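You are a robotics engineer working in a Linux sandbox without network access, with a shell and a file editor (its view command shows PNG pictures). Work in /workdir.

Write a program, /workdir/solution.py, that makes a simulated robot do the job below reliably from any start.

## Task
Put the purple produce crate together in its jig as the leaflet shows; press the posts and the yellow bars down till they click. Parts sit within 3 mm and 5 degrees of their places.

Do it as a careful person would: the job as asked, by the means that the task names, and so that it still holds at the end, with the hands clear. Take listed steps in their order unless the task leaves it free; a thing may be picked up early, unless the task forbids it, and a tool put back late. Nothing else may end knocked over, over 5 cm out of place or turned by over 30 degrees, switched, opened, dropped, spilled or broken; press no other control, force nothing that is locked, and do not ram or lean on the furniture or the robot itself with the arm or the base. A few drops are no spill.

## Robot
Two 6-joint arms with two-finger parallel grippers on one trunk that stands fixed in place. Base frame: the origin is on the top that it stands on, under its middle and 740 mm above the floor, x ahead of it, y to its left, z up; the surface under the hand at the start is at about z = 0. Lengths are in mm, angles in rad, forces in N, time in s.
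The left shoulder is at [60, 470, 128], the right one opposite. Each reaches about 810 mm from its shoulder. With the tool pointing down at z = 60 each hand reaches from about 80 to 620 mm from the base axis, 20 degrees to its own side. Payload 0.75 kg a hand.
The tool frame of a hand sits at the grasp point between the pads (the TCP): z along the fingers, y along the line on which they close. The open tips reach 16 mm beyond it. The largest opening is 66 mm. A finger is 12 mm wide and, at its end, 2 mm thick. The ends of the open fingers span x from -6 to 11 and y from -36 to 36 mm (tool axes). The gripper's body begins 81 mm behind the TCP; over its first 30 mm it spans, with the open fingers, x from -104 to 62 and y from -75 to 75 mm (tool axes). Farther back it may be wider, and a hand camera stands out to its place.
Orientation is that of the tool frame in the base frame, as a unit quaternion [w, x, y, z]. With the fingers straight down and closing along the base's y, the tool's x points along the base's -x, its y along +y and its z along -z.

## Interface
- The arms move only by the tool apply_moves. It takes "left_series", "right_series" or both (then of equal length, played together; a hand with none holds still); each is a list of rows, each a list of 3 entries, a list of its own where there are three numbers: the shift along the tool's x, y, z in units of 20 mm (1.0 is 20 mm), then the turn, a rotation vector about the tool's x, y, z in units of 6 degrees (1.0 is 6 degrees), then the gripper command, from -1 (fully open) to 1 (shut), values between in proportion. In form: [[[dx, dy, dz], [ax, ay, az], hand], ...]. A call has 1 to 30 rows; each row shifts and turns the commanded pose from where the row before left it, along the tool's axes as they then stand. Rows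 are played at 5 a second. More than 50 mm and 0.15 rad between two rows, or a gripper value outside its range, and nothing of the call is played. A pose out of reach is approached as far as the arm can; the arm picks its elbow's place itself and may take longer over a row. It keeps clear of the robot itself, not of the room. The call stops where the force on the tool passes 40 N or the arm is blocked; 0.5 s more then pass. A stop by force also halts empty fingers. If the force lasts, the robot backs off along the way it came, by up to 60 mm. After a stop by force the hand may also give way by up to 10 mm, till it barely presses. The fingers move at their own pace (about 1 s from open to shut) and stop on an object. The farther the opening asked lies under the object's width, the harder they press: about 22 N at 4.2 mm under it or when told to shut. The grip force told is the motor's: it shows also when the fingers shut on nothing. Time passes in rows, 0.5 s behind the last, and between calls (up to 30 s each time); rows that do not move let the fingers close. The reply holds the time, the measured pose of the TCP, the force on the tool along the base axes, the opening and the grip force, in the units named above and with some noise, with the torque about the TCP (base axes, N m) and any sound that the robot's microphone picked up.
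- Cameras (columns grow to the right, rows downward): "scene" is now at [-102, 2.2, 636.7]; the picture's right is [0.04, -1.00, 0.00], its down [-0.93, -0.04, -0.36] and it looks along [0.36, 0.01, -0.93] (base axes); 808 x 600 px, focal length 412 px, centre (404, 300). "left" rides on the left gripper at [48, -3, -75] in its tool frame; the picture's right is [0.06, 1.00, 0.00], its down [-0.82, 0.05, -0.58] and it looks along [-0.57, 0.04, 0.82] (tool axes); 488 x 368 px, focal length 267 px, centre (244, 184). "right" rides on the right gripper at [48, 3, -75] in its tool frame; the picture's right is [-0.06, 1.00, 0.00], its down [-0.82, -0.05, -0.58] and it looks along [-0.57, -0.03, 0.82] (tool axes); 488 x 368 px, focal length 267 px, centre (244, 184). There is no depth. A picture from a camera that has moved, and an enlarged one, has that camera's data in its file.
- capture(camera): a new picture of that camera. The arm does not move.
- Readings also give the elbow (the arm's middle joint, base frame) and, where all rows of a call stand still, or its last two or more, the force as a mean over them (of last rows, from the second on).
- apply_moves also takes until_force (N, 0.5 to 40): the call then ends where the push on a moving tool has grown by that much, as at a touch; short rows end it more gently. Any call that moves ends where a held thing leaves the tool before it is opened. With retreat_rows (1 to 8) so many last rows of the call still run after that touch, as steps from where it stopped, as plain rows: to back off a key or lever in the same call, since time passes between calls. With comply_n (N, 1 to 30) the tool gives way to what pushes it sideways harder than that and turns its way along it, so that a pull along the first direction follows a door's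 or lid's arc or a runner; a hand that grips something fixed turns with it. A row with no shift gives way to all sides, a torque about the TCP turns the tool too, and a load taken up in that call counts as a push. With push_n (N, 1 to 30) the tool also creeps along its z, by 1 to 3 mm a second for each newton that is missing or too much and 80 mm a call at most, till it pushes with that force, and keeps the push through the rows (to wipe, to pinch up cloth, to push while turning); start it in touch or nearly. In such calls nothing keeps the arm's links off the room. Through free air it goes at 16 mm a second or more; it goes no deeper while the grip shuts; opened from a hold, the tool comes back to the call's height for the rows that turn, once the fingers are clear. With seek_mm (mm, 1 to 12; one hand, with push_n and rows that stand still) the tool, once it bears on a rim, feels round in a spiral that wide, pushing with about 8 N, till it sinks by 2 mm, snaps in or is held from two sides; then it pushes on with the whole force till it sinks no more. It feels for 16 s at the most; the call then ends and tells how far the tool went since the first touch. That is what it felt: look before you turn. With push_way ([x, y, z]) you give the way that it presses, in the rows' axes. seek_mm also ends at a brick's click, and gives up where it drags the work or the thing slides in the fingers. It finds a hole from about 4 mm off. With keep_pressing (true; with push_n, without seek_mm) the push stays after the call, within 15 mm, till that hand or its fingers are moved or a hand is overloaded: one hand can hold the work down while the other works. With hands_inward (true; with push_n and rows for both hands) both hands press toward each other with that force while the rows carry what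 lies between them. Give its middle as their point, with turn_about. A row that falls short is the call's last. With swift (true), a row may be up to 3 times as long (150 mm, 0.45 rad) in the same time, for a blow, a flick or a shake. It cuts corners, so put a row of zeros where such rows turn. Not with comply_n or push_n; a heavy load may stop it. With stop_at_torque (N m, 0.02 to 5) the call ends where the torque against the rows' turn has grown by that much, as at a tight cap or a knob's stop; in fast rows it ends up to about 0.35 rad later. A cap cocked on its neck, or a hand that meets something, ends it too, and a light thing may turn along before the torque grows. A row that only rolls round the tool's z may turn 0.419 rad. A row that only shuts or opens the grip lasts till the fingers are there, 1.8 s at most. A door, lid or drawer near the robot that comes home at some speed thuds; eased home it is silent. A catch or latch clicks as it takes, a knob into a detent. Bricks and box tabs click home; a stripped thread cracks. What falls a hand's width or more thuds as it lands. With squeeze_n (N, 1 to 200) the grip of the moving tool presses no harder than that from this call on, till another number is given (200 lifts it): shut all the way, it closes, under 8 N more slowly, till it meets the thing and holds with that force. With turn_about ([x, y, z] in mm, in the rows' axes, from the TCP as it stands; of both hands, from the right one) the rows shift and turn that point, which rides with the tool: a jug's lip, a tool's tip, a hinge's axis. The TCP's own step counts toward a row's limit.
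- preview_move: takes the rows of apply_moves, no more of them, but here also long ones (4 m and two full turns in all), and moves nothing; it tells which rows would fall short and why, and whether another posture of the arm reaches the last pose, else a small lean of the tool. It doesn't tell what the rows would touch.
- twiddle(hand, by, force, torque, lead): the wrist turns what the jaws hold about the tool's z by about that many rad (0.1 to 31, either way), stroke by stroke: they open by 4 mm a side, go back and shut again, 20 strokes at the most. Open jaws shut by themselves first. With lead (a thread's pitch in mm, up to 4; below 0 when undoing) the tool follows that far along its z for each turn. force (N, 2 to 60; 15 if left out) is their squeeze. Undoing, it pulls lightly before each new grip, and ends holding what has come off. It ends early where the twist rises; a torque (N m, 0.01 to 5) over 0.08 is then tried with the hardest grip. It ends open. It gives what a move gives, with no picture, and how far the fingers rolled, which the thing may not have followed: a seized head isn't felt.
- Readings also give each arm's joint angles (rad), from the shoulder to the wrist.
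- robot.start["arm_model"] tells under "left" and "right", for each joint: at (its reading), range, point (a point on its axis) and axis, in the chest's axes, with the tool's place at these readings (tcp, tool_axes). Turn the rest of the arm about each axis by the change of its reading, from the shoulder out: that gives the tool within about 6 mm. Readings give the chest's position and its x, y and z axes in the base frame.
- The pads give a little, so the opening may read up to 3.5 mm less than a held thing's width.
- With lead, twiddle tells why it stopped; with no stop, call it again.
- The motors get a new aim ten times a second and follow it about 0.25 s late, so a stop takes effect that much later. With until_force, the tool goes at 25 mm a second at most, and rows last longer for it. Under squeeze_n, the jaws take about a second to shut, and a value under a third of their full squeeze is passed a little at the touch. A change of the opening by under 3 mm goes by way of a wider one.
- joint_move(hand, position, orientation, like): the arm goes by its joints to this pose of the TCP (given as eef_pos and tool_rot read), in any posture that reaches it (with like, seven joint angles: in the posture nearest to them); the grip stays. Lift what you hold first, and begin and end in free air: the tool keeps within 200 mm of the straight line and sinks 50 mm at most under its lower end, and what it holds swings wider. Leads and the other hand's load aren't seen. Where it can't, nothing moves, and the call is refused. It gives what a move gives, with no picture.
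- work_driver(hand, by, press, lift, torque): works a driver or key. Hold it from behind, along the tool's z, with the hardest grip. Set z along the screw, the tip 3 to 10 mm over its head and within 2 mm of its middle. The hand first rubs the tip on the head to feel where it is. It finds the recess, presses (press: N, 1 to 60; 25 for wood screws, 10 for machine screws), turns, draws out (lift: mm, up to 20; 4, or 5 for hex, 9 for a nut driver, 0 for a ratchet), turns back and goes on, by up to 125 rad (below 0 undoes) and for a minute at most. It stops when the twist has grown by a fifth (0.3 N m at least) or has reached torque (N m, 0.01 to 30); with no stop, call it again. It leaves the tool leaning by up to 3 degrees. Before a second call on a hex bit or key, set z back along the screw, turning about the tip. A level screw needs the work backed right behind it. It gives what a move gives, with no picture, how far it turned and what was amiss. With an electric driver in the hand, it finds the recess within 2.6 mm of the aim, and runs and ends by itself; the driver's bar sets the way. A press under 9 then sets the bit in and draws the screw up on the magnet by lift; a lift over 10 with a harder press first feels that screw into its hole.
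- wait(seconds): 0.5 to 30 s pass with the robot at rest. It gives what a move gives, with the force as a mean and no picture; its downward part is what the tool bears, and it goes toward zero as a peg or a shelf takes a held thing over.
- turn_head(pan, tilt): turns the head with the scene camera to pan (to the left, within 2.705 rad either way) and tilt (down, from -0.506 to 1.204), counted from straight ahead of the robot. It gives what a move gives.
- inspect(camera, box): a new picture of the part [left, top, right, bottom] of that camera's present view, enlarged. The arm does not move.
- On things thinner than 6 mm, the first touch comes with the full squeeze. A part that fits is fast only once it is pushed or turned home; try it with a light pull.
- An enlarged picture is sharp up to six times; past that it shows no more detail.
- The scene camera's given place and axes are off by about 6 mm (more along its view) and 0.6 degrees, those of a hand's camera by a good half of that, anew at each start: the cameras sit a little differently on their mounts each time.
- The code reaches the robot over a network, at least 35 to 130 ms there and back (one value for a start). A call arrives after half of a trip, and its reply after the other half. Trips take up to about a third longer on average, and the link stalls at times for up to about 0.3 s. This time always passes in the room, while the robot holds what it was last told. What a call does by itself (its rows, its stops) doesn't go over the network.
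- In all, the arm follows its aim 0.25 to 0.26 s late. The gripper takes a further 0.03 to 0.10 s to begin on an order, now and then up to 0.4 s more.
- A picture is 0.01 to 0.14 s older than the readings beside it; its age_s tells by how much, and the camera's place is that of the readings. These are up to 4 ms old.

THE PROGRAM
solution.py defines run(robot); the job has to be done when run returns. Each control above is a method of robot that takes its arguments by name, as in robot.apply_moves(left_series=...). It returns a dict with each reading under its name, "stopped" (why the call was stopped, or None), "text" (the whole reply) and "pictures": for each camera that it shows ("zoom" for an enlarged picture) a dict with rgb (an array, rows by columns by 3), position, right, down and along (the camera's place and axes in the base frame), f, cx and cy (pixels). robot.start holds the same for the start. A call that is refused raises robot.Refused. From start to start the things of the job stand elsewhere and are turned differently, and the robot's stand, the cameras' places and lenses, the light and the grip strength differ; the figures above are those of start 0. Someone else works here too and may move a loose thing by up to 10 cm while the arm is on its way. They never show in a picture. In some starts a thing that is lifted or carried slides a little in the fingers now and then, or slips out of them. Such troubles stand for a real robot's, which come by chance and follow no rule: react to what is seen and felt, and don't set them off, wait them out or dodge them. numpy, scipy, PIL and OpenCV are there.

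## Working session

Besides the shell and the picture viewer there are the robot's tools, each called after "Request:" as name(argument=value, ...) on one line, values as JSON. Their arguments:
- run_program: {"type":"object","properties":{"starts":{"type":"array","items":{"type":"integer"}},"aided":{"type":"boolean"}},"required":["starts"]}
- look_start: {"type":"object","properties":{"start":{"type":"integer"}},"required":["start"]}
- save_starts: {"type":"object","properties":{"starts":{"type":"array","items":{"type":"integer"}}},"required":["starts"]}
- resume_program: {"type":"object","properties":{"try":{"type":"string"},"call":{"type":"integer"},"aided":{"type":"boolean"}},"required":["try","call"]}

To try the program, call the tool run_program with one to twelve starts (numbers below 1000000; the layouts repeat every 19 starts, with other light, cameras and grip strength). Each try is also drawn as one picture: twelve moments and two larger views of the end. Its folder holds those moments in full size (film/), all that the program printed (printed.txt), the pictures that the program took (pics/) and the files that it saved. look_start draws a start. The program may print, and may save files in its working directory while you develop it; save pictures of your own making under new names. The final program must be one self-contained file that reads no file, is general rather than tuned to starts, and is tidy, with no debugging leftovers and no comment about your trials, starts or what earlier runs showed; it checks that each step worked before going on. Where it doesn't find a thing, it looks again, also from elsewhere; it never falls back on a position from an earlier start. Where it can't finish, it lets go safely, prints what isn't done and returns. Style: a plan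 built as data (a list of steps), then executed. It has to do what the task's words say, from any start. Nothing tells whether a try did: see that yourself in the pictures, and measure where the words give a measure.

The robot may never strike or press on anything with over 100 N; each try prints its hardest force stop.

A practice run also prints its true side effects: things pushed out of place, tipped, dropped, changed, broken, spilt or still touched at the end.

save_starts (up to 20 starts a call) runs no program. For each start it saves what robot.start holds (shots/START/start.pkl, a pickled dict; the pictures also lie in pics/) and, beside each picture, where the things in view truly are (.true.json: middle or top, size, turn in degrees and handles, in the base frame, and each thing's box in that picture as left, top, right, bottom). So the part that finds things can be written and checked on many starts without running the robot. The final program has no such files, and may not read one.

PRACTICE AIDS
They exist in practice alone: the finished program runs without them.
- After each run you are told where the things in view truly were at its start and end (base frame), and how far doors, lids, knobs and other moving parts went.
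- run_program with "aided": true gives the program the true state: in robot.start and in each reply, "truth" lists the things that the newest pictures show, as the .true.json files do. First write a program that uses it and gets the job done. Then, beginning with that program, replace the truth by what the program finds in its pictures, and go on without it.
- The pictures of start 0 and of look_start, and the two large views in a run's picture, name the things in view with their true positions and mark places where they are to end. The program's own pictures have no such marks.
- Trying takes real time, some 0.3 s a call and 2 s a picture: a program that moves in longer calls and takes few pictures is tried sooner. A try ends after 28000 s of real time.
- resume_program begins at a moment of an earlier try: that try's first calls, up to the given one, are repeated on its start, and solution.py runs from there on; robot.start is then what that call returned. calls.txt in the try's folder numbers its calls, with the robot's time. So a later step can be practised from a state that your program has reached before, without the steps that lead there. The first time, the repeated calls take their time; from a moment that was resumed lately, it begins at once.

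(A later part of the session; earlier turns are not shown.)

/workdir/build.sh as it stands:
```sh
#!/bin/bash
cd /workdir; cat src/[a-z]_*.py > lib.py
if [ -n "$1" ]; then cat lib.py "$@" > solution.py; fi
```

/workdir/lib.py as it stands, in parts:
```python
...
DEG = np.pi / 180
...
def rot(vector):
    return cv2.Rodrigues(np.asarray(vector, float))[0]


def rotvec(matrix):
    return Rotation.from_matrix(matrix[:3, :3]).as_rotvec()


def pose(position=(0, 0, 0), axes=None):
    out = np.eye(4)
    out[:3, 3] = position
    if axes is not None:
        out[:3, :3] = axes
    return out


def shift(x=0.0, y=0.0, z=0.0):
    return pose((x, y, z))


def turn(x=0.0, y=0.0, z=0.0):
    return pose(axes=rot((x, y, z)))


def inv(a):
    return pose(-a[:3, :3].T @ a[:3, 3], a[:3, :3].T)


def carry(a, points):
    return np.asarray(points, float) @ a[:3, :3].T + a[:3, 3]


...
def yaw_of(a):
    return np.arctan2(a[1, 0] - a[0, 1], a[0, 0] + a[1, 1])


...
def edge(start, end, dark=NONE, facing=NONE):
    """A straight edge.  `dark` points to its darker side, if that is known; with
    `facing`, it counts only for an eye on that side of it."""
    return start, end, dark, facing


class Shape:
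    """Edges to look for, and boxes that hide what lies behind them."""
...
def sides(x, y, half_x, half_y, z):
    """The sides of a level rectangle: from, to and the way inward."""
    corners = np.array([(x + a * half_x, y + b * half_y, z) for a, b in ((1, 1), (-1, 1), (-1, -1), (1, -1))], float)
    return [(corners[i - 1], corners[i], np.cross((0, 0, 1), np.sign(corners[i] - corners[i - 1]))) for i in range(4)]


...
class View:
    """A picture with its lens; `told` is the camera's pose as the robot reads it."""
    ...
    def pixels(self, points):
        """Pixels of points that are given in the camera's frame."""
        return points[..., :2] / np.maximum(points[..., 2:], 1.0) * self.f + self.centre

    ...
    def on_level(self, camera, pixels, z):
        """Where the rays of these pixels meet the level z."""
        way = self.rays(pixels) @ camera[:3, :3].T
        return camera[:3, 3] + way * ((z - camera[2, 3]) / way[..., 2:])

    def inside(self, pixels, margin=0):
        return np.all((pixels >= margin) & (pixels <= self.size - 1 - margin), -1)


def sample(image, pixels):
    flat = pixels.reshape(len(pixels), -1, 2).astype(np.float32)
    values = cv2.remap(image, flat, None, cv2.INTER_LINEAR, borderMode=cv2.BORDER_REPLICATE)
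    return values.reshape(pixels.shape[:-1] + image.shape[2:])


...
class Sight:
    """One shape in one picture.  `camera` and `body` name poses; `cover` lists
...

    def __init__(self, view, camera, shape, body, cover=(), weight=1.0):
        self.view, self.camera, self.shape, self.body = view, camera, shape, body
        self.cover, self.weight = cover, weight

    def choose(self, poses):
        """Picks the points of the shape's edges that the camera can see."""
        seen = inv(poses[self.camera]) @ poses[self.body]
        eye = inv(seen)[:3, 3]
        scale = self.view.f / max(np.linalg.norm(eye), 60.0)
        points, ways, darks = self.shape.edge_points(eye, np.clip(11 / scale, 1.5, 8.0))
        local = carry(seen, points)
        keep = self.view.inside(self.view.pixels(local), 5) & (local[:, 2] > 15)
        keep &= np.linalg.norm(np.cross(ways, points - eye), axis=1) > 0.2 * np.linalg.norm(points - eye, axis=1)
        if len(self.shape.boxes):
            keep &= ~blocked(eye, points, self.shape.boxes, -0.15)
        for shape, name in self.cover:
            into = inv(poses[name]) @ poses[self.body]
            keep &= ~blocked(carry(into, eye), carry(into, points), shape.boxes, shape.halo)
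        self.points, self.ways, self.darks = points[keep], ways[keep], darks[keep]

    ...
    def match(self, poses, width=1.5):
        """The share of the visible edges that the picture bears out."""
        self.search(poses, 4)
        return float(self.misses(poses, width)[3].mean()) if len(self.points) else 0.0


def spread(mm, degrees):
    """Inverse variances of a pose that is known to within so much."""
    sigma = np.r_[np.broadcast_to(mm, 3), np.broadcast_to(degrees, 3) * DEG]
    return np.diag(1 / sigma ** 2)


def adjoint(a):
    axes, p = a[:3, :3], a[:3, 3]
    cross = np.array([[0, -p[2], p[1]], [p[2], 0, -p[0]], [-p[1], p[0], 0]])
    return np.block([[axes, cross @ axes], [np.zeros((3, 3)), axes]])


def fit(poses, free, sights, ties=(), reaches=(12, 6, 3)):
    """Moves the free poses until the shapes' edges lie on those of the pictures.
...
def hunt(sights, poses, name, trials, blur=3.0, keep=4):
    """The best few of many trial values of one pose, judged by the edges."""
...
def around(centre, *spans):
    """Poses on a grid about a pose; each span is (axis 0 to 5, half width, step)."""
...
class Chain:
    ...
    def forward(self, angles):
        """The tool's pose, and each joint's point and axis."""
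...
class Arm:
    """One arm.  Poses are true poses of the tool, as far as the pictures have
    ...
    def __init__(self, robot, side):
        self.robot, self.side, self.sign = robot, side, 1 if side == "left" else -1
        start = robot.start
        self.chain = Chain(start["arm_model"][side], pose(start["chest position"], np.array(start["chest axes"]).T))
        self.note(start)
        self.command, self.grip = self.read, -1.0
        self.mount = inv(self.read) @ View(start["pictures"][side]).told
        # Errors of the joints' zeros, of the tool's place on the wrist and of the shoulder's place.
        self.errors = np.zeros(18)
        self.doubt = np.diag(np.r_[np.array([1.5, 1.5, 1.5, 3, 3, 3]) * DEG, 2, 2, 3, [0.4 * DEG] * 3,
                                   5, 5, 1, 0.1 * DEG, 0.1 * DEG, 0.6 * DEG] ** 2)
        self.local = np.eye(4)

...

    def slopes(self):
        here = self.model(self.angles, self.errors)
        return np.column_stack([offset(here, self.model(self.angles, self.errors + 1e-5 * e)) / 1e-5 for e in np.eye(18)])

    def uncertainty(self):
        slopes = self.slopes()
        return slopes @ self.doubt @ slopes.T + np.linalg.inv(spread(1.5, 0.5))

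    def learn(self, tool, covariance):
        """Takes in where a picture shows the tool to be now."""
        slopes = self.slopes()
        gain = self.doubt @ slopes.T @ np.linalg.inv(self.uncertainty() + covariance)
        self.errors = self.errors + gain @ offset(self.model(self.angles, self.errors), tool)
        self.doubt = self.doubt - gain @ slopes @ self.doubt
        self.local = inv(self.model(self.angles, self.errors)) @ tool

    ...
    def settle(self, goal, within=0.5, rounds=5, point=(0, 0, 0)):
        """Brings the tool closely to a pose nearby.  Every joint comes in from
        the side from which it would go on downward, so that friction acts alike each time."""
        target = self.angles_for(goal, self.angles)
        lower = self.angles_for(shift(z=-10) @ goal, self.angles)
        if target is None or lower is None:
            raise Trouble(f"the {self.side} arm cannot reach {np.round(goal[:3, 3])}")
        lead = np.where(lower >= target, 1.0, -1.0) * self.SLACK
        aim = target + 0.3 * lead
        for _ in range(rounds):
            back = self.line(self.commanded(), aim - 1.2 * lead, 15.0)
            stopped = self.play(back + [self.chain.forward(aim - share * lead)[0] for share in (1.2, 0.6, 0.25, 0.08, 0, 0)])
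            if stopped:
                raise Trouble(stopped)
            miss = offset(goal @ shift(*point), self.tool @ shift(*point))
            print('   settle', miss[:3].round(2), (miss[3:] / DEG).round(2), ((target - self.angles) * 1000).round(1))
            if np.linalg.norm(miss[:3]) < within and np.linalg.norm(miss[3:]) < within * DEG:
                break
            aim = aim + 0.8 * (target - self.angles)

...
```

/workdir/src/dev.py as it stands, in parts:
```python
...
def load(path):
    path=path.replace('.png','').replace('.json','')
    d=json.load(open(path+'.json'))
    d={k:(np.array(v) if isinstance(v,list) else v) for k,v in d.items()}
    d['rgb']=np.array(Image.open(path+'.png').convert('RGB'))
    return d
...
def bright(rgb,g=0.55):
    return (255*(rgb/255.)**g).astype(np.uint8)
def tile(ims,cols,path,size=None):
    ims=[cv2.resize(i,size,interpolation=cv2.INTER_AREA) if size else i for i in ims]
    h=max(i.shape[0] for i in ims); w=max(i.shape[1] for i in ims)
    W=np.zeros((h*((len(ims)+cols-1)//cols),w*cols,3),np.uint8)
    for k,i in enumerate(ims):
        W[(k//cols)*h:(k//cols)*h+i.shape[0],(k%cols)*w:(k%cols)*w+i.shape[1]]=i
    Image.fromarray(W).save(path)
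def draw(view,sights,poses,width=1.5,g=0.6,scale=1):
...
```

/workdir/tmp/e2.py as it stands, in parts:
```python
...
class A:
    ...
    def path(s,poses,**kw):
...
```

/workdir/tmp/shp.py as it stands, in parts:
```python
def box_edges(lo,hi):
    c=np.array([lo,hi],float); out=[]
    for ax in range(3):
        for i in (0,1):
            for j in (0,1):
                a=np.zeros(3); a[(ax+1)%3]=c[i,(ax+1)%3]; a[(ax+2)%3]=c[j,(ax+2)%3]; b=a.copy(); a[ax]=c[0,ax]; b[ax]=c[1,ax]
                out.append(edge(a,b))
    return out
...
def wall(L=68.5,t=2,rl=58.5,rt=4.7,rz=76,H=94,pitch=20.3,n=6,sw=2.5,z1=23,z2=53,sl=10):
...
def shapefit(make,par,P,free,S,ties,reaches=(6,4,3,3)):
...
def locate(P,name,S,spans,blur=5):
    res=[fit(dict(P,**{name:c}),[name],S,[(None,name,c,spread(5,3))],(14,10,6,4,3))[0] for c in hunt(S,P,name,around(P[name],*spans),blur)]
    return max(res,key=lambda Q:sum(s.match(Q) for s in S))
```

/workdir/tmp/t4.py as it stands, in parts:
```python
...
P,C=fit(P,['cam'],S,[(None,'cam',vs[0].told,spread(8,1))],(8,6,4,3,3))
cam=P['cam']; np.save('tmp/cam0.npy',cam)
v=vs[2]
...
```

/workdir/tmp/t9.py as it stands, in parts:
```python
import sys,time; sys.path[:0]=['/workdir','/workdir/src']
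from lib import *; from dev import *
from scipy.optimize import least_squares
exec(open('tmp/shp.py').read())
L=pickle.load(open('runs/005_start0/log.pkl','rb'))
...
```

View /workdir/tmp/a.png

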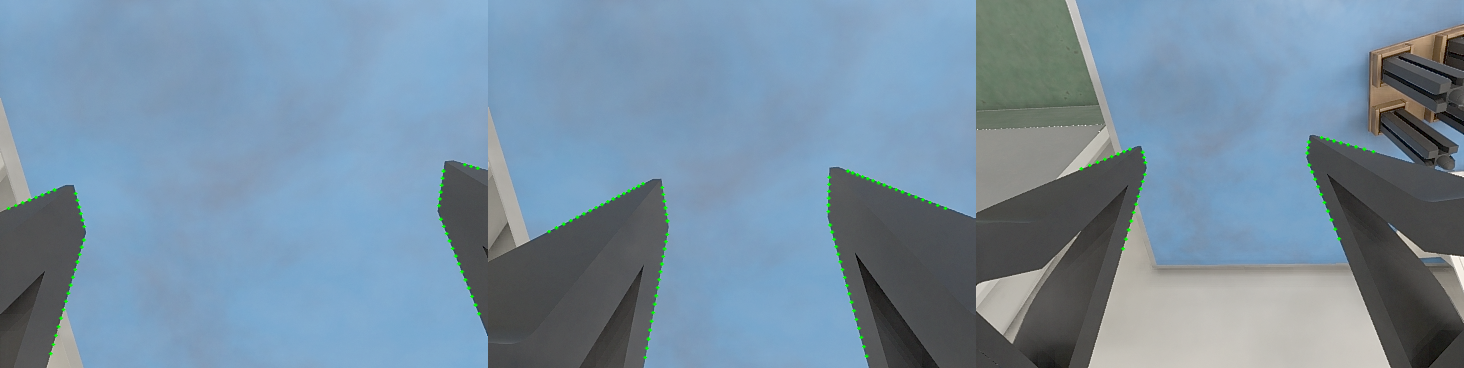

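```bash
cd /workdir; cat > tmp/t10.py <<'EOF'
import sys,time; sys.path[:0]=['/workdir','/workdir/src']
from lib import *; from dev import *
exec(open('tmp/shp.py').read())
P=dict(scene=np.load('tmp/cam0.npy'))
def bar(h=12,r=5.6,rl=45,rw=6.7,rh=19.7,hx=75):
    E=box_edges((-89,-14,0),(89,14,h))+[edge(a,b) for a,b,_ in sides(0,0,rl,rw,rh)]
    for x in (hx,-hx):
        c=[(x+r*np.cos(a),r*np.sin(a),h) for a in np.arange(17)*np.pi/8]; E+=[edge(c[i],c[i+1]) for i in range(16)]
    return Shape(E,[((-89,-14,0),(89,14,h)),((-rl,-rw,h),(rl,rw,rh))])
v=View(load('runs/002_start0/pics/007_zoom')); P['bar']=shift(22,-153,0)@turn(z=75*DEG)
S=[Sight(v,'scene',bar(),'bar')]
P=locate(P,'bar',S,[(0,2,.5),(1,2,.5)],3)
P,par=shapefit(bar,dict(h=12,r=5.6,rl=45,rw=6.7,hx=75),P,['bar'],S,[(None,'bar',shift(22,-153,0)@turn(z=75*DEG),spread((2,2,.01),(.01,.01,2)))])
print(six(P['bar'])); ims=[draw(v,S,P,g=1)]
v=View(load('runs/002_start0/pics/006_zoom'))
for i,(x,y) in enumerate([(215,388),(224,345),(234,302),(243,259)]):
  for lean in (3,-3):
    P[i]=shift(x,y,55)@turn(z=13*DEG)@turn(x=lean*DEG)@shift(z=-47)
    S=[Sight(v,'scene',wall(L=108.5,rl=98.5,n=0) if i<2 else wall(n=0),i)]
    Q=fit(P,[i],S,[(None,i,P[i],spread((2,2,.2),(2,.1,2)))],(8,6,4,3))[0]; print(i,lean,six(turn(z=-13*DEG)@Q[i]),six(Q[i]@shift(z=47))[:3],S[0].match(Q))
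    if i==1 and lean==3: best=Q[i]
# unwarp the long wall's face
for nm,T in (('a',best),):
    X,Z=np.meshgrid(np.arange(-115,115,.285),np.arange(100,-5,-.25)); pts=np.stack([X,X*0-2,Z],-1)
    ims.append(bright(sample(v.rgb,v.pixels(carry(inv(P['scene'])@T,pts)))))
tile(ims,2,'tmp/a.png')
v=View(load('runs/002_start0/pics/005_zoom')); B=inv(shift(296,-212,0)@turn(z=14*DEG))
for n,(u,w) in dict(plate_near_left=(231,578),plate_far_left=(137,310),pl_nr=(548,512),rim_top=(205,457),rim2=(243,545),rim3=(348,527)).items(): print(n,[carry(B,v.on_level(P['scene'],(u,w),z)).round(1) for z in (6,20)])
EOF
python3 tmp/t10.py
```

```text
{'h': 11.04, 'r': 5.86, 'rl': 44.77, 'rw': 6.47, 'hx': 75.08} [0.29 0.09 1.   0.12 0.13]
[  21.62 -153.65   -0.     -0.     -0.     75.33]
0 3 [296.53 332.98   8.1    3.47   0.02  -0.32] [214.67 388.38  55.01] 0.5492802493353781
0 -3 [296.32 324.71   8.18  -3.12  -0.    -0.35] [215.11 385.54  55.11] 0.2883234922422405
1 3 [296.28 288.93   8.1    3.34   0.02  -0.34] [224.32 345.51  55.02] 0.49957178781974476
1 -3 [297.38 284.6    8.    -3.36   0.    -0.43] [225.13 346.89  54.92] 0.26302737175466423
2 3 [295.98 244.94   8.11   3.34   0.01  -0.26] [233.91 302.57  55.03] 0.5115219842789636
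2 -3 [296.9  239.94   8.02  -3.74  -0.01  -0.49] [234.64 303.57  54.92] 0.20112408424680447
3 3 [295.6  200.74   8.1    3.2    0.02  -0.26] [243.46 259.53  55.02] 0.4932933882172753
3 -3 [295.33 195.64   8.04  -3.96  -0.01  -0.35] [243.02 260.23  54.93] 0.27424715667183935
plate_near_left [array([-49.7,  50.8,   6. ]), array([-55.9,  56.4,  20. ])]
plate_far_left [array([46.9, 50.9,  6. ]), array([38.6, 56.5, 20. ])]
pl_nr [array([-49. , -49.5,   6. ]), array([-55.2, -41.7,  20. ])]
rim_top [array([-8.3, 46. ,  6. ]), array([-15.4,  51.7,  20. ])]
rim2 [array([-39.9,  43.9,   6. ]), array([-46.3,  49.7,  20. ])]
rim3 [array([-40.8,  11.1,   6. ]), array([-47.2,  17.6,  20. ])]
```

View /workdir/tmp/a.png

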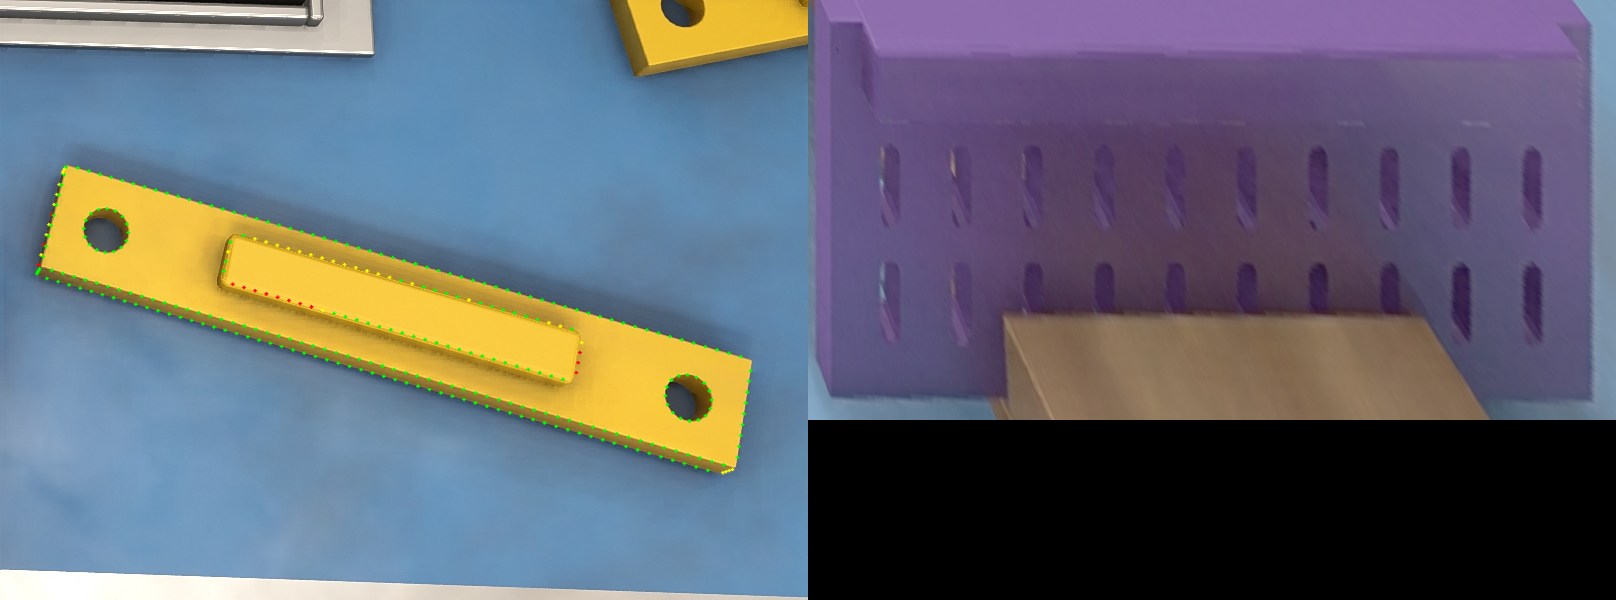

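```bash
cd /workdir; cat > src/b_shapes.py <<'EOF'

# ---------------------------------------------------------------- shapes of the parts

NONE = (0.0, 0.0, 0.0)
X, Y, Z = np.eye(3)

FLOOR_TOP = 24.0
SOCKET_X, SOCKET_Y, SOCKET_DEPTH = 75.0, 115.0, 14.0
POST_SHOULDER, POST_HEIGHT = 108.0, 122.0
WALL_HEIGHT = 94.0
BAR_THICKNESS = 12.0


def edge(start, end, dark=NONE, facing=NONE, also=NONE, bulge=NONE):
    """A straight edge.  `dark` points to its darker side, if that is known.  It
    counts only for an eye on the side `facing` (and `also`).  A rounded edge is
    given by its axis and by `bulge`, its radius pointing outward."""
    return start, end, dark, facing, also, bulge


def outline(start, end, one, other, radius=0.0):
    """The edge between two faces with these normals, when only one of them is seen."""
    one, other = np.array(one, float), np.array(other, float)
    inset, bulge = radius * (one + other), radius * (one + other) / np.sqrt(2)
    return [edge(start - inset, end - inset, NONE, s * one, -s * other, bulge) for s in (1, -1)]


def box_outline(low, high, radius=0.0):
    middle, half, edges = (np.array(low) + high) / 2, (np.array(high) - low) / 2, []
    for way, one, other in ((X, Y, Z), (Y, Z, X), (Z, X, Y)):
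        for a, b in ((1, 1), (1, -1), (-1, 1), (-1, -1)):
            centre, run = middle + half * (a * one + b * other), way * (half - radius)
            edges += outline(centre - run, centre + run, a * one, b * other, radius)
    return edges


def sides(x, y, half_x, half_y, z):
    """The sides of a level rectangle: from, to and the way inward."""
    corners = np.array([(x + a * half_x, y + b * half_y, z) for a, b in ((1, 1), (-1, 1), (-1, -1), (1, -1))], float)
    return [(corners[i - 1], corners[i], np.cross(Z, np.sign(corners[i] - corners[i - 1]))) for i in range(4)]


class Shape:
    """Edges to look for, and boxes that hide what lies behind them."""

    def __init__(self, edges=(), boxes=(), halo=1.0):
        self.edges = np.array(edges, float).reshape(-1, 6, 3)
        self.boxes = np.array(boxes, float).reshape(-1, 2, 3)
        self.halo = halo

    def corners(self):
        low, high = self.boxes[:, 0].min(0), self.boxes[:, 1].max(0)
        return np.array([(x, y, z) for x in (low[0], high[0]) for y in (low[1], high[1]) for z in (low[2], high[2])])

    def edge_points(self, eye, pitch):
        """Points along the edges, with each edge's direction and darker side."""
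        edges = self.edges[np.all(np.einsum("nkj,nj->nk", self.edges[:, 3:5], eye - self.edges[:, 0]) >= 0, 1)]
        run = edges[:, 1] - edges[:, 0]
        length = np.linalg.norm(run, axis=1)
        out = np.cross(run, eye - edges[:, 0])
        out *= (np.sign(np.sum(out * edges[:, 5], 1)) * np.linalg.norm(edges[:, 5], axis=1)
                / (np.linalg.norm(out, axis=1) + 1e-9))[:, None]
        counts = np.maximum(np.round(length / pitch).astype(int), 1)
        index = np.repeat(np.arange(len(counts)), counts)
        share = (np.arange(len(index)) - np.repeat(np.cumsum(counts) - counts, counts) + 1) / (counts[index] + 1)
        return (edges[:, 0] + out)[index] + run[index] * share[:, None], (run / length[:, None])[index], edges[index, 2]


def floor_shape():
    """Origin in the middle of the top face, the long side along y."""
    edges = [edge(a, b, inward, inward) for a, b, inward in sides(0, 0, 95, 135, 0)]
    edges += [edge(a, b, NONE, inward) for a, b, inward in sides(0, 0, 107, 154, -20)]
    for x in (SOCKET_X, -SOCKET_X):
        for y in (SOCKET_Y, -SOCKET_Y):
            edges += [edge(a, b, inward) for a, b, inward in sides(x, y, 12.5, 12.5, 0)]
    for x in (-40, 0, 40):
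        for y in np.linspace(-80, 80, 7):
            for a, b, inward in sides(x, y, 12, 3, 0)[1::2] + sides(x, y, 14.8, 1, 0)[::2]:
                edges += [edge(a, b, inward, inward), edge(a, b, NONE, -inward)]
    return Shape(edges, [((-95, -135, -20), (95, 135, 0))])


def post_shape():
    """Origin under the foot.  Four ribs leave a groove in each face; a pin stands on top."""
    top, flare, groove, mouth = POST_SHOULDER, 103.0, 2.4, 4.4
    edges, boxes = [], [((-12, -12, 0), (12, 12, 14)), ((-6, -6, 0), (6, 6, top)), ((-4.5, -4.5, top), (4.5, 4.5, 121))]
    for quarter in range(4):
        axes = np.round(rot((0, 0, quarter * np.pi / 2)))
        face = [edge((12, 12, 15), (12, 12, top)), edge((12, -2, 14), (12, 2, 14), Z, X)]
        face += outline(np.array((12, -10.5, 0)), np.array((12, 10.5, 0)), X, -Z, 1.0)
        face += outline(np.array((12, 12, 1.5)), np.array((12, 12, 13)), X, Y, 1.0)
        for s in (1, -1):
            face += [edge((12, s * groove, 15), (12, s * groove, flare), -s * Y, X),
                     edge((12, s * groove, flare), (12, s * mouth, top), -s * Y, X),
                     edge((12, s * mouth, top), (12, s * 12, top)), edge((12, s * mouth, top), (6, s * mouth, top), NONE, Z)]
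        edges += list(np.array(face, float) @ axes.T)
        for box in (((groove, groove, 0), (12, 12, flare)), ((mouth, mouth, flare), (12, 12, top))):
            boxes.append(np.sort(np.array(box) @ axes.T, 0))
    return Shape(edges, boxes)


def wall_shape(half, columns):
    """Origin under the middle of the lower edge, the length along x.  A rail runs along the top."""
    plate, rail = ((-half, -2, 0), (half, 2, WALL_HEIGHT)), ((10 - half, -5, 76), (half - 10, 5, WALL_HEIGHT))
    edges = [e for e in box_outline(*plate) if min(e[0][2], e[1][2]) < WALL_HEIGHT or abs(e[1][0] - e[0][0]) < 1]
    edges += [e for e in box_outline(*rail, 1.0) if e[0][2] > 90 or abs(e[1][2] - e[0][2]) > 1]
    for s in (1, -1):
        for end in (1, -1):
            edges += outline(np.array((end * (half - 9), 2 * s, WALL_HEIGHT)), np.array((end * half, 2 * s, WALL_HEIGHT)), Z, s * Y)
        for x in np.linspace(17 - half, half - 17, columns):
            for z in (24.0, 53.0):
                for way, run, far in ((X, 7.5 * Z, 2.75), (-X, 7.5 * Z, 2.75), (Z, 0.7 * X, 10.35), (-Z, 0.7 * X, 10.35)):
                    centre = np.array((x, 2 * s, z)) + way * far
                    edges += [edge(centre - run, centre + run, NONE, s * Y - 0.25 * way, way),
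                              edge(centre - run, centre + run, NONE, s * Y + 0.25 * way, -way - 0.4 * s * Y)]
    return Shape(edges, [plate, rail])


def bar_shape():
    """Origin under the middle, the length along x, a hole near each end and a rib on top."""
    plate, rib = ((-89, -14, 0), (89, 14, BAR_THICKNESS)), ((-45, -7, BAR_THICKNESS), (45, 7, 20))
    edges = box_outline(*plate) + [edge(a, b, NONE, -inward - 0.25 * Z, Z) for a, b, inward in sides(0, 0, 89, 14, BAR_THICKNESS)]
    edges += [e for e in box_outline(*rib, 1.0) if min(e[0][2], e[1][2]) > 18]
    for x in (SOCKET_X, -SOCKET_X):
        rim = [(x + 5.95 * np.cos(a), 5.95 * np.sin(a), BAR_THICKNESS) for a in np.arange(17) * np.pi / 8]
        edges += [edge(a, b, NONE, Z) for a, b in zip(rim, rim[1:])]
    return Shape(edges, [plate, rib])


def hand_shape(opening):
    """The fingers' outlines and what of the hand hides things, in the tool's frame.
    That frame has the middle of the fingertips at z = 16."""
    half, edges = opening / 2, []
    boxes = [((-106, -30, -150), (0, 30, -81)), ((-32, -78, -125), (28, 78, -81)), ((-40, -40, -250), (40, 40, -125))]
    for s in (1, -1):
        edges += [edge((4.85, s * half, 16), (-4.85, s * half, 16), s * Y),
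                  edge((-4.85, s * half, 16), (-18.5, s * (half + 3.85), -20), s * Y),
                  edge((4.85, s * (half + 2.46), 16), (11.33, s * (half + 12.33), -12), -s * Y)]
        for low, high, wide, thick in ((6, 16, 7, 6), (-6, 6, 10, 10), (-20, -6, 14, 15), (-40, -20, 19, 22), (-81, -40, 26, 32)):
            boxes.append(np.sort([(-wide, s * half, low), (wide, s * (half + thick), high)], 0))
    return Shape(edges, boxes, halo=1.5)


FLOOR = floor_shape()
SHAPES = {"post": post_shape(), "long wall": wall_shape(108.5, 10), "short wall": wall_shape(68.5, 6), "bar": bar_shape()}
BLOCK = Shape(boxes=[((-50, -50, 0), (50, 50, 20))])
STAND = Shape(boxes=[((-60, -86, 0), (60, 86, 30))])
FOREARM = Shape(boxes=[((-45, -45, -50), (45, 45, 340))])

EOF
python3 - <<'EOF'
s=open('/workdir/src/c_fit.py').read()
s=s.replace("self.shape.boxes, -0.15)","self.shape.boxes, -0.45)")
s=s.replace("""        if len(self.shape.boxes):
""","""        if self.solid:
""").replace("cover=(), weight=1.0):","cover=(), weight=1.0, solid=True):").replace("self.cover, self.weight = cover, weight","self.cover, self.weight, self.solid = cover, weight, solid")
s+='''
def colour_mask(view, colour):
    hue, saturation, value = cv2.split(cv2.cvtColor(cv2.GaussianBlur(view.rgb, (0, 0), 1.0), cv2.COLOR_RGB2HSV))
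    return {"purple": (hue > 122) & (hue < 150) & (saturation > 70) & (value > 20),
            "yellow": (hue > 18) & (hue < 34) & (saturation > 130) & (value > 70),
            "wood": (hue > 6) & (hue < 20) & (saturation > 85) & (value > 40),
            "black": (saturation < 110) & (value < 85)}[colour].astype(np.uint8)


def blobs(view, camera, colour, z, least):
    """The patches of a colour, as points on the level z; the largest first."""
    mask = cv2.morphologyEx(colour_mask(view, colour), cv2.MORPH_CLOSE, np.ones((7, 7), np.uint8))
    count, labels = cv2.connectedComponents(mask)
    found = []
    for label in range(1, count):
        points = view.on_level(camera, np.argwhere(labels == label)[:, ::-1], z)
        area = np.sum((np.linalg.norm(points - camera[:3, 3], axis=1) / view.f) ** 2)
        if area > least and np.abs(points[:, :2].mean(0) - (200, 0)).max() < 600:
            found.append((area, points))
    return [points for _, points in sorted(found, key=lambda item: -item[0])]


def coloured(view, camera, trials, points, colour):
    """For each trial pose, the share of these points of the thing that show the colour."""
    mask = cv2.GaussianBlur(colour_mask(view, colour).astype(np.float32), (0, 0), 1.5)
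    seen = (inv(camera) @ trials).astype(np.float32)
    shares = []
    for part in np.array_split(seen, 1 + len(seen) // 4000):
        at = view.pixels(np.float32(points) @ part[:, :3, :3].transpose(0, 2, 1) + part[:, None, :3, 3])
        shares.append((sample(mask, at) * view.inside(at)).mean(1))
    return np.concatenate(shares)

'''
open('/workdir/src/c_fit.py','w').write(s)
EOF
cat > src/e_eyes.py <<'EOF'

# ---------------------------------------------------------------- looking

# The kit: each part's kind, the holder that it comes in, and its place there.
KIT = {f"post {i + 1}": ("post", "block", shift(x, y, 6))
       for i, (x, y) in enumerate(((31, 31), (-31, 31), (-31, -31), (31, -31)))}
KIT.update({name: (name[:-2], "stand", shift(0, y, 8))
            for name, y in (("short wall 1", -66), ("short wall 2", -22), ("long wall 1", 22), ("long wall 2", 66))})
KIT.update({"bar 1": ("bar", None, None), "bar 2": ("bar", None, None)})


def kind_of(name):
    return KIT[name][0]


def shape_of(name):
    return {"floor": FLOOR, "block": BLOCK, "stand": STAND}.get(name) or SHAPES[kind_of(name)]


def level(a, z=None):
    return shift(a[0, 3], a[1, 3], a[2, 3] if z is None else z) @ turn(z=yaw_of(a))


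class Bench:
    """The robot, its cameras and what is known of the things on the table."""

    def __init__(self, robot):
        self.robot = robot
        self.arms = {side: Arm(robot, side) for side in ("left", "right")}
        self.lens = {name: View(picture) for name, picture in robot.start["pictures"].items()}
        self.scene_error = np.eye(4)
        self.poses = {"scene": self.lens["scene"].told}
        self.stocked = {name for name in KIT if KIT[name][1]}  # still in their holders
        self.placed = set()

    def view(self, camera, points=None, margin=8):
        """A new picture, enlarged about these points if any are given."""
        if points is None:
            return View(self.robot.capture(camera=camera)["pictures"][camera])
        lens = self.lens[camera]
        eye = self.poses["scene"] if camera == "scene" else self.arms[camera].tool @ self.arms[camera].mount
        at = lens.pixels(carry(inv(eye), points))
        low, high = at.min(0) - margin, at.max(0) + margin
        size = lens.size * np.clip(((high - low) / lens.size).max(), 1 / 6, 1)
        low = np.clip((low + high - size) / 2, 0, lens.size - size)
        box = [int(round(v)) for v in np.r_[low, low + size]]
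        return View(self.robot.inspect(camera=camera, box=box)["pictures"]["zoom"])

    def close_up(self, name, camera="scene", margin=8):
        return self.view(camera, carry(self.poses[name], shape_of(name).corners()), margin)

    def state(self):
        """All poses, with those of the hands, their cameras and what they hold brought up to date."""
        for side, arm in self.arms.items():
            self.poses[side] = arm.tool
            self.poses[side + " camera"] = arm.tool @ arm.mount
            self.poses[side + " forearm"] = arm.forearm()
            if arm.load:
                self.poses[arm.load] = arm.tool @ arm.hold
        return dict(self.poses)

    def sight(self, view, camera, name, weight=1.0):
        cover = [(shape_of(other), other) for other in [*KIT, "floor", "block", "stand"] if other != name and other in self.poses]
        for side, arm in self.arms.items():
            cover += [(hand_shape(arm.opening), side), (FOREARM, side + " forearm")]
        return Sight(view, camera if camera == "scene" else camera + " camera", shape_of(name), name, cover, weight)

    # -- the floor and the hands

    def find_floor(self):
        """Finds the crate's floor, and from it where the scene camera truly is."""
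        whole = self.view("scene")
        poses = dict(self.state(), floor=shift(200, 0, FLOOR_TOP))
        sights = [self.sight(whole, "scene", "floor")]
        trials = around(poses["floor"], (0, 100, 4), (1, 120, 4), (5, 16 * DEG, 2 * DEG))
        fits = [fit(dict(poses, floor=t), ["floor"], sights, [(None, "floor", t, spread(8, 1))], (6, 4, 3))[0]
                for t in hunt(sights, poses, "floor", trials)]
        poses = max(fits, key=sights[0].match)
        halves = [carry(poses["floor"], [(x, y, 0) for x in (-110, 110) for y in ys]) for ys in ((-155, 0), (0, 155))]
        sights = [self.sight(self.view("scene", half), "scene", "floor") for half in halves]
        poses = fit(poses, ["floor"], sights, reaches=(8, 4))[0]
        ties = [(None, "floor", level(poses["floor"], FLOOR_TOP), spread((50, 50, 0.01), (0.001, 0.001, 20))),
                (None, "scene", whole.told, spread(6, 0.6))]
        poses = fit(poses, ["floor", "scene"], sights, ties, (8, 4, 3, 3))[0]
        if min(s.match(poses) for s in sights) < 0.55:
            return False
        self.poses.update(floor=poses["floor"], scene=poses["scene"])
        self.scene_error = inv(whole.told) @ poses["scene"]
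        return True

    def find_fingers(self, arm):
        """Finds where the hand's camera sits, from the fingertips in its picture."""
        view = self.view(arm.side, carry(arm.tool, [(0, -45, 20), (0, 45, 20), (15, 0, -10)]))
        sights = [Sight(view, "eye", hand_shape(arm.opening), "tool", solid=False)]
        poses, ties = dict(tool=np.eye(4), eye=arm.mount), [(None, "eye", arm.mount, spread(4, 0.35))]
        trials = around(arm.mount, (0, 9, 1), (1, 9, 1), (2, 12, 1.5))
        poses = max((fit(dict(poses, eye=t), ["eye"], sights, ties, (12, 8, 4, 3))[0]
                     for t in hunt(sights, poses, "eye", trials, 5)), key=sights[0].match)
        if sights[0].match(poses) < 0.55:
            return False
        arm.mount = poses["eye"]
        return True

    def find_hand(self, arm):
        """Finds the hand from its picture of the floor, knowing little beforehand."""
        eye, poses, doubt = arm.side + " camera", self.state(), arm.uncertainty()
        sights = [self.sight(self.view(arm.side), arm.side, "floor")]
        wide = np.clip(3 * np.sqrt(np.diag(doubt))[3:], 1.5 * DEG, 10 * DEG)
        wrist = around(arm.tool @ shift(z=-200), (3, wide[0], 0.6 * DEG), (4, wide[1], 0.6 * DEG), (5, wide[2], 1.5 * DEG))
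        ties = [(arm.side, eye, arm.mount, RIGID), (None, arm.side, arm.tool, np.linalg.inv(doubt))]
        fits = [fit({**poses, eye: t, arm.side: t @ inv(arm.mount)}, [arm.side, eye], sights, ties, (10, 6, 4, 3))
                for t in hunt(sights, poses, eye, wrist @ shift(z=200) @ arm.mount, 5)]
        poses, covariance = max(fits, key=lambda f: sights[0].match(f[0]))
        note('find_hand', arm.side, sights[0].match(poses), six(inv(arm.tool) @ poses[arm.side]))
        if sights[0].match(poses) < 0.55:
            return False
        arm.learn(poses[arm.side], covariance[:6, :6])
        return True

    # -- the loose parts

    def refine(self, names, views, slack, reaches=(10, 6, 4, 3)):
        """Fits parts to pictures of the scene camera.  Returns the poses and the poorest match."""
        poses = self.state()
        sights = [self.sight(view, "scene", name) for view in views for name in names]
        poses = fit(poses, names, sights, [(None, name, poses[name], slack) for name in names], reaches)[0]
        return poses, min(matches(sights, poses).values())

    def find_holder(self, holder):
        """Finds the block of posts or the stand of walls, with the parts that are still in it."""
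        names = [name for name in KIT if name in self.stocked and KIT[name][1] == holder]
        colour, height, reach = ("wood", 15, 36) if holder == "block" else ("purple", 60, 48)
        whole, camera = self.view("scene"), self.poses["scene"]
        patches = blobs(whole, camera, colour, height, 900)
        patches.sort(key=lambda p: abs(p[:, 1].mean() - self.poses.get(holder, shift(y=-280 if holder == "block" else 280))[1, 3]))
        inner = {"post": [(x, y, z) for x in (-9, 9) for y in (-9, 9) for z in (35, 70, 105)],
                 "long wall": [(x, 0, z) for x in np.linspace(-104, 104, 7) for z in (40, 70, 92)],
                 "short wall": [(x, 0, z) for x in np.linspace(-64, 64, 5) for z in (40, 70, 92)]}
        points = np.vstack([carry(KIT[name][2], inner[kind_of(name)]) for name in names])
        middle = shift(*-np.mean([KIT[name][2][:2, 3] for name in names], 0)) if holder == "stand" else np.eye(4)
        for patch in patches[:3]:
            centre = shift(*(patch[:, :2].min(0) + patch[:, :2].max(0)) / 2)
            trials = around(centre, (0, reach, 3), (1, reach, 3), (5, np.pi, 3 * DEG)) @ middle
            shares = coloured(whole, camera, trials, points, "black" if holder == "block" else "purple")
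            if holder == "block":
                shares += 0.5 * coloured(whole, camera, trials, [(x, y, 12) for x in (-46, 0, 46) for y in (-46, 0, 46)], "wood")
            best = trials[np.argsort(-shares)[:1500]]
            view = self.view("scene", carry(best[0], np.vstack([carry(KIT[name][2], shape_of(name).corners()) for name in names])), 14)
            results = []
            for start in distinct(best, lambda t: np.vstack([(t @ KIT[name][2])[:3, 3] for name in names]), 4):
                for lean in ((0,) if holder == "block" else (3.3 * DEG, -3.3 * DEG)):
                    results.append(self.fit_holder(holder, names, start, lean, view))
            poses, match = max(results, key=lambda result: result[1])
            note('find_holder', holder, [round(r[1], 2) for r in results], six(poses[holder]))
            if match > 0.4:
                self.poses.update({name: poses[name] for name in [holder, *names]})
                return True
        return False

    def fit_holder(self, holder, names, start, lean, view):
        places = {name: KIT[name][2] @ shift(z=11) @ turn(x=lean) @ shift(z=-11) for name in names}
        self.poses.update({name: start @ place for name, place in places.items()}, **{holder: start})
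        poses = self.state()
        sights = [self.sight(view, "scene", name) for name in names]
        whole = Sight(view, "scene", joined(sights, poses, holder), holder, solid=False)
        start = hunt([whole], poses, holder, around(start, (0, 7, 1), (1, 7, 1), (5, 6 * DEG, DEG)), 4, 1)[0]
        poses.update({name: start @ place for name, place in places.items()}, **{holder: start})
        ties = [(None, holder, start, spread((10, 10, 0.2), (0.05, 0.05, 10)))]
        poses = fit(poses, [holder, *names], sights, ties + [(holder, n, places[n], spread(0.2, 0.2)) for n in names], (8, 5))[0]
        slack = spread((1, 1, 0.2), (1, 1, 2)) if holder == "block" else spread((6, 1, 0.2), (1.5, 0.2, 0.5))
        poses = fit(poses, [holder, *names], sights, ties + [(holder, n, places[n], slack) for n in names], (6, 4, 3))[0]
        return poses, np.mean(list(matches(sights, poses).values()))

    def find_bars(self, names):
        """Finds the bars that lie on the table; each name goes to the one nearest to where it was."""
        whole, found = self.view("scene"), []
        for patch in blobs(whole, self.poses["scene"], "yellow", BAR_THICKNESS, 2500):
            (x, y), (a, b), angle = cv2.minAreaRect(np.float32(patch[:, :2]))
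            if not (140 < max(a, b) < 205 and min(a, b) < 50):
                continue
            name = names[0]
            before = self.poses.get(name)
            self.poses[name] = shift(x, y) @ turn(z=(angle + 90 * (b > a)) * DEG)
            view = self.close_up(name)
            self.poses[name] = hunt([self.sight(view, "scene", name)], self.state(), name,
                                    around(self.poses[name], (0, 20, 1), (1, 6, 1), (5, 3 * DEG, 0.5 * DEG)), 5, 1)[0]
            poses, match = self.refine([name], [view], spread((5, 5, 0.05), (0.05, 0.05, 5)))
            note('find_bar', match, six(poses[name]))
            self.poses.pop(name)
            if before is not None:
                self.poses[name] = before
            if match > 0.45:
                found.append(poses[name])
        for name in names:
            if not found:
                return False
            was = self.poses.get(name, self.poses["floor"])[:2, 3]
            self.poses[name] = found.pop(int(np.argmin([np.linalg.norm(p[:2, 3] - was) for p in found])))
        return True

EOF
python3 - <<'EOF'
s=open('/workdir/src/c_fit.py').read()
s=s.replace('''def adjoint(a):''','''RIGID = spread(0.01, 0.001)


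def adjoint(a):''')
s+='''
def matches(sights, poses):
    """For each thing, the share of its visible edges that the pictures bear out."""
    sums = {}
    for sight in sights:
        share = sight.match(poses)
        sums[sight.body] = sums.get(sight.body, 0) + np.array([share, 1.0]) * len(sight.points)
    return {name: good / max(count, 10) for name, (good, count) in sums.items()}


def joined(sights, poses, name):
    """One shape, in the frame of the pose `name`, of all the edge points that these sights see."""
    edges = []
    for sight in sights:
        sight.choose(poses)
        into = inv(poses[name]) @ poses[sight.body]
        edges += [edge(*carry(into, (p - 0.2 * w, p + 0.2 * w))) for p, w in zip(sight.points, sight.ways)]
    return Shape(edges)


def distinct(trials, landmarks, count):
    """The first few trials whose landmarks, in any order, differ by some millimetres."""
    kept = []
    for trial in trials:
        marks = landmarks(trial)
        if all(np.linalg.norm(marks[:, None] - old, axis=2).min(1).max() > 8 for _, old in kept):
            kept.append((trial, marks))
            if len(kept) == count:
                break
    return [trial for trial, _ in kept]

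'''
open('/workdir/src/c_fit.py','w').write(s)
s=open('/workdir/src/d_arm.py').read()
s=s.replace('''        self.mount = inv(self.read) @ View(start["pictures"][side]).told
''','''        self.mount = inv(self.read @ shift(x=2.7)) @ View(start["pictures"][side]).told
        self.load, self.hold = None, np.eye(4)  # the part in the fingers and its pose there
''').replace('''        self.errors = np.zeros(18)
''','''        self.errors = np.eye(18)[6] * 2.7
''').replace('''    def slopes(self):''','''    def forearm(self):
        points = self.chain.forward(self.angles)[1]
        along = (points[4] - points[2]) / np.linalg.norm(points[4] - points[2])
        across = np.cross(Z, along) / np.linalg.norm(np.cross(Z, along))
        return pose(points[2], np.column_stack([across, np.cross(along, across), along]))

    def slopes(self):''').replace("            print('   settle', miss[:3].round(2), (miss[3:] / DEG).round(2), ((target - self.angles) * 1000).round(1))\n","")
open('/workdir/src/d_arm.py','w').write(s)
s=open('/workdir/src/a_geom.py').read()
s+='''
np.set_printoptions(precision=2, suppress=True, linewidth=170)  # DEV
def six(a): return np.r_[a[:3, 3], rotvec(a) / DEG]  # DEV
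def note(*a): print(*[round(float(x), 2) if isinstance(x, (float, np.floating)) else x for x in a], flush=True)  # DEV

'''
open('/workdir/src/a_geom.py','w').write(s)
EOF
cat >> src/dev.py <<'EOF'
class Fake:
    """Offline robot: serves the start pictures, enlarging by interpolation."""
    def __init__(s,n): s.start=pickle.load(open(f'/workdir/shots/{n}/start.pkl','rb')); s.truth=json.load(open(f'/workdir/shots/{n}/pics/000_scene.true.json'))['things']
    def capture(s,camera): return {'pictures':{camera:s.start['pictures'][camera]}}
    def inspect(s,camera,box):
        p=dict(s.start['pictures'][camera]); h,w=p['rgb'].shape[:2]; k=min(w/(box[2]-box[0]),h/(box[3]-box[1]),1.5)
        p['rgb']=cv2.resize(p['rgb'][box[1]:box[3],box[0]:box[2]],None,fx=k,fy=k,interpolation=cv2.INTER_CUBIC)
        p['f']*=k; p['cx']=(p['cx']-box[0])*k; p['cy']=(p['cy']-box[1])*k
        return {'pictures':{'zoom':p}}
EOF
./build.sh; cat > tmp/t11.py <<'EOF'
import sys,time; sys.path[:0]=['/workdir','/workdir/src']
import lib
from lib import *; from dev import *
if len(sys.argv)>3: lib.note=lambda *a:None
for s in range(int(sys.argv[1]),int(sys.argv[2])):
    r=Fake(s); b=Bench(r); t=time.time()
    ok=[b.find_floor(),b.find_holder('block'),b.find_holder('stand'),b.find_bars(['bar 1','bar 2'])]
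    f=[x for x in r.truth if x['name']=='crate floor'][0]; W=shift(*f['centre'][:2],24)@inv(b.poses['floor'])
    err=[]
    for n in KIT:
        if n in b.poses:
            c=carry(W@b.poses[n],(0,0,{'post':61,'bar':10}.get(kind_of(n),47)))
            err.append(min(np.linalg.norm(c-x['centre']) for x in r.truth if kind_of(n).split()[0] in x['name']))
    print(s,ok,np.round(err,1),round(time.time()-t),flush=True)
EOF
python3 tmp/t11.py 0 3
```

```text
find_holder block [np.float64(0.87), np.float64(0.87), np.float64(0.87), np.float64(0.87)] [ 296.88 -215.51   -0.     -0.      0.     13.87]
find_holder stand [np.float64(0.53), np.float64(0.38), np.float64(0.32), np.float64(0.37), np.float64(0.4), np.float64(0.37), np.float64(0.3), np.float64(0.31)] [205.36 316.47  -0.    -0.    -0.    12.89]
find_bar 0.61 [ 123.45 -312.04   -0.     -0.      0.    103.18]
find_bar 0.58 [  21.54 -157.61   -0.      0.     -0.     75.67]
0 [True, True, True, True] [ 0.6  1.1  0.8  1.2 21.  20.7 20.  22.4  0.4  0.7] 5
find_holder block [np.float64(0.71), np.float64(0.71), np.float64(0.71), np.float64(0.71)] [ 205.74 -306.62   -0.     -0.      0.    -63.23]
find_holder stand [np.float64(0.65), np.float64(0.38), np.float64(0.65), np.float64(0.38), np.float64(0.65), np.float64(0.39), np.float64(0.65), np.float64(0.39)] [154.46 277.47  -0.01  -0.     0.    22.27]
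find_bar 0.53 [  96.03 -319.39    0.     -0.      0.     84.38]
find_bar 0.58 [  26.95 -246.22   -0.      0.     -0.     84.3 ]
1 [True, True, True, True] [2.8 2.8 2.3 2.3 0.3 0.4 1.3 1.1 2.5 2.6] 4
find_holder block [np.float64(0.68), np.float64(0.68), np.float64(0.68), np.float64(0.68)] [ 273.56 -305.25   -0.     -0.      0.    -25.46]
find_holder stand [np.float64(0.47), np.float64(0.36), np.float64(0.47), np.float64(0.35), np.float64(0.67), np.float64(0.32), np.float64(0.32), np.float64(0.36)] [188.84 305.66  -0.    -0.     0.    15.13]
find_bar 0.74 [  34.27 -267.94   -0.     -0.     -0.     97.81]
find_bar 0.64 [ 131.58 -255.61   -0.     -0.     -0.     83.37]
2 [True, True, True, True] [1.  1.2 1.3 1.  0.6 0.8 0.6 1.3 1.  1.9] 4
```

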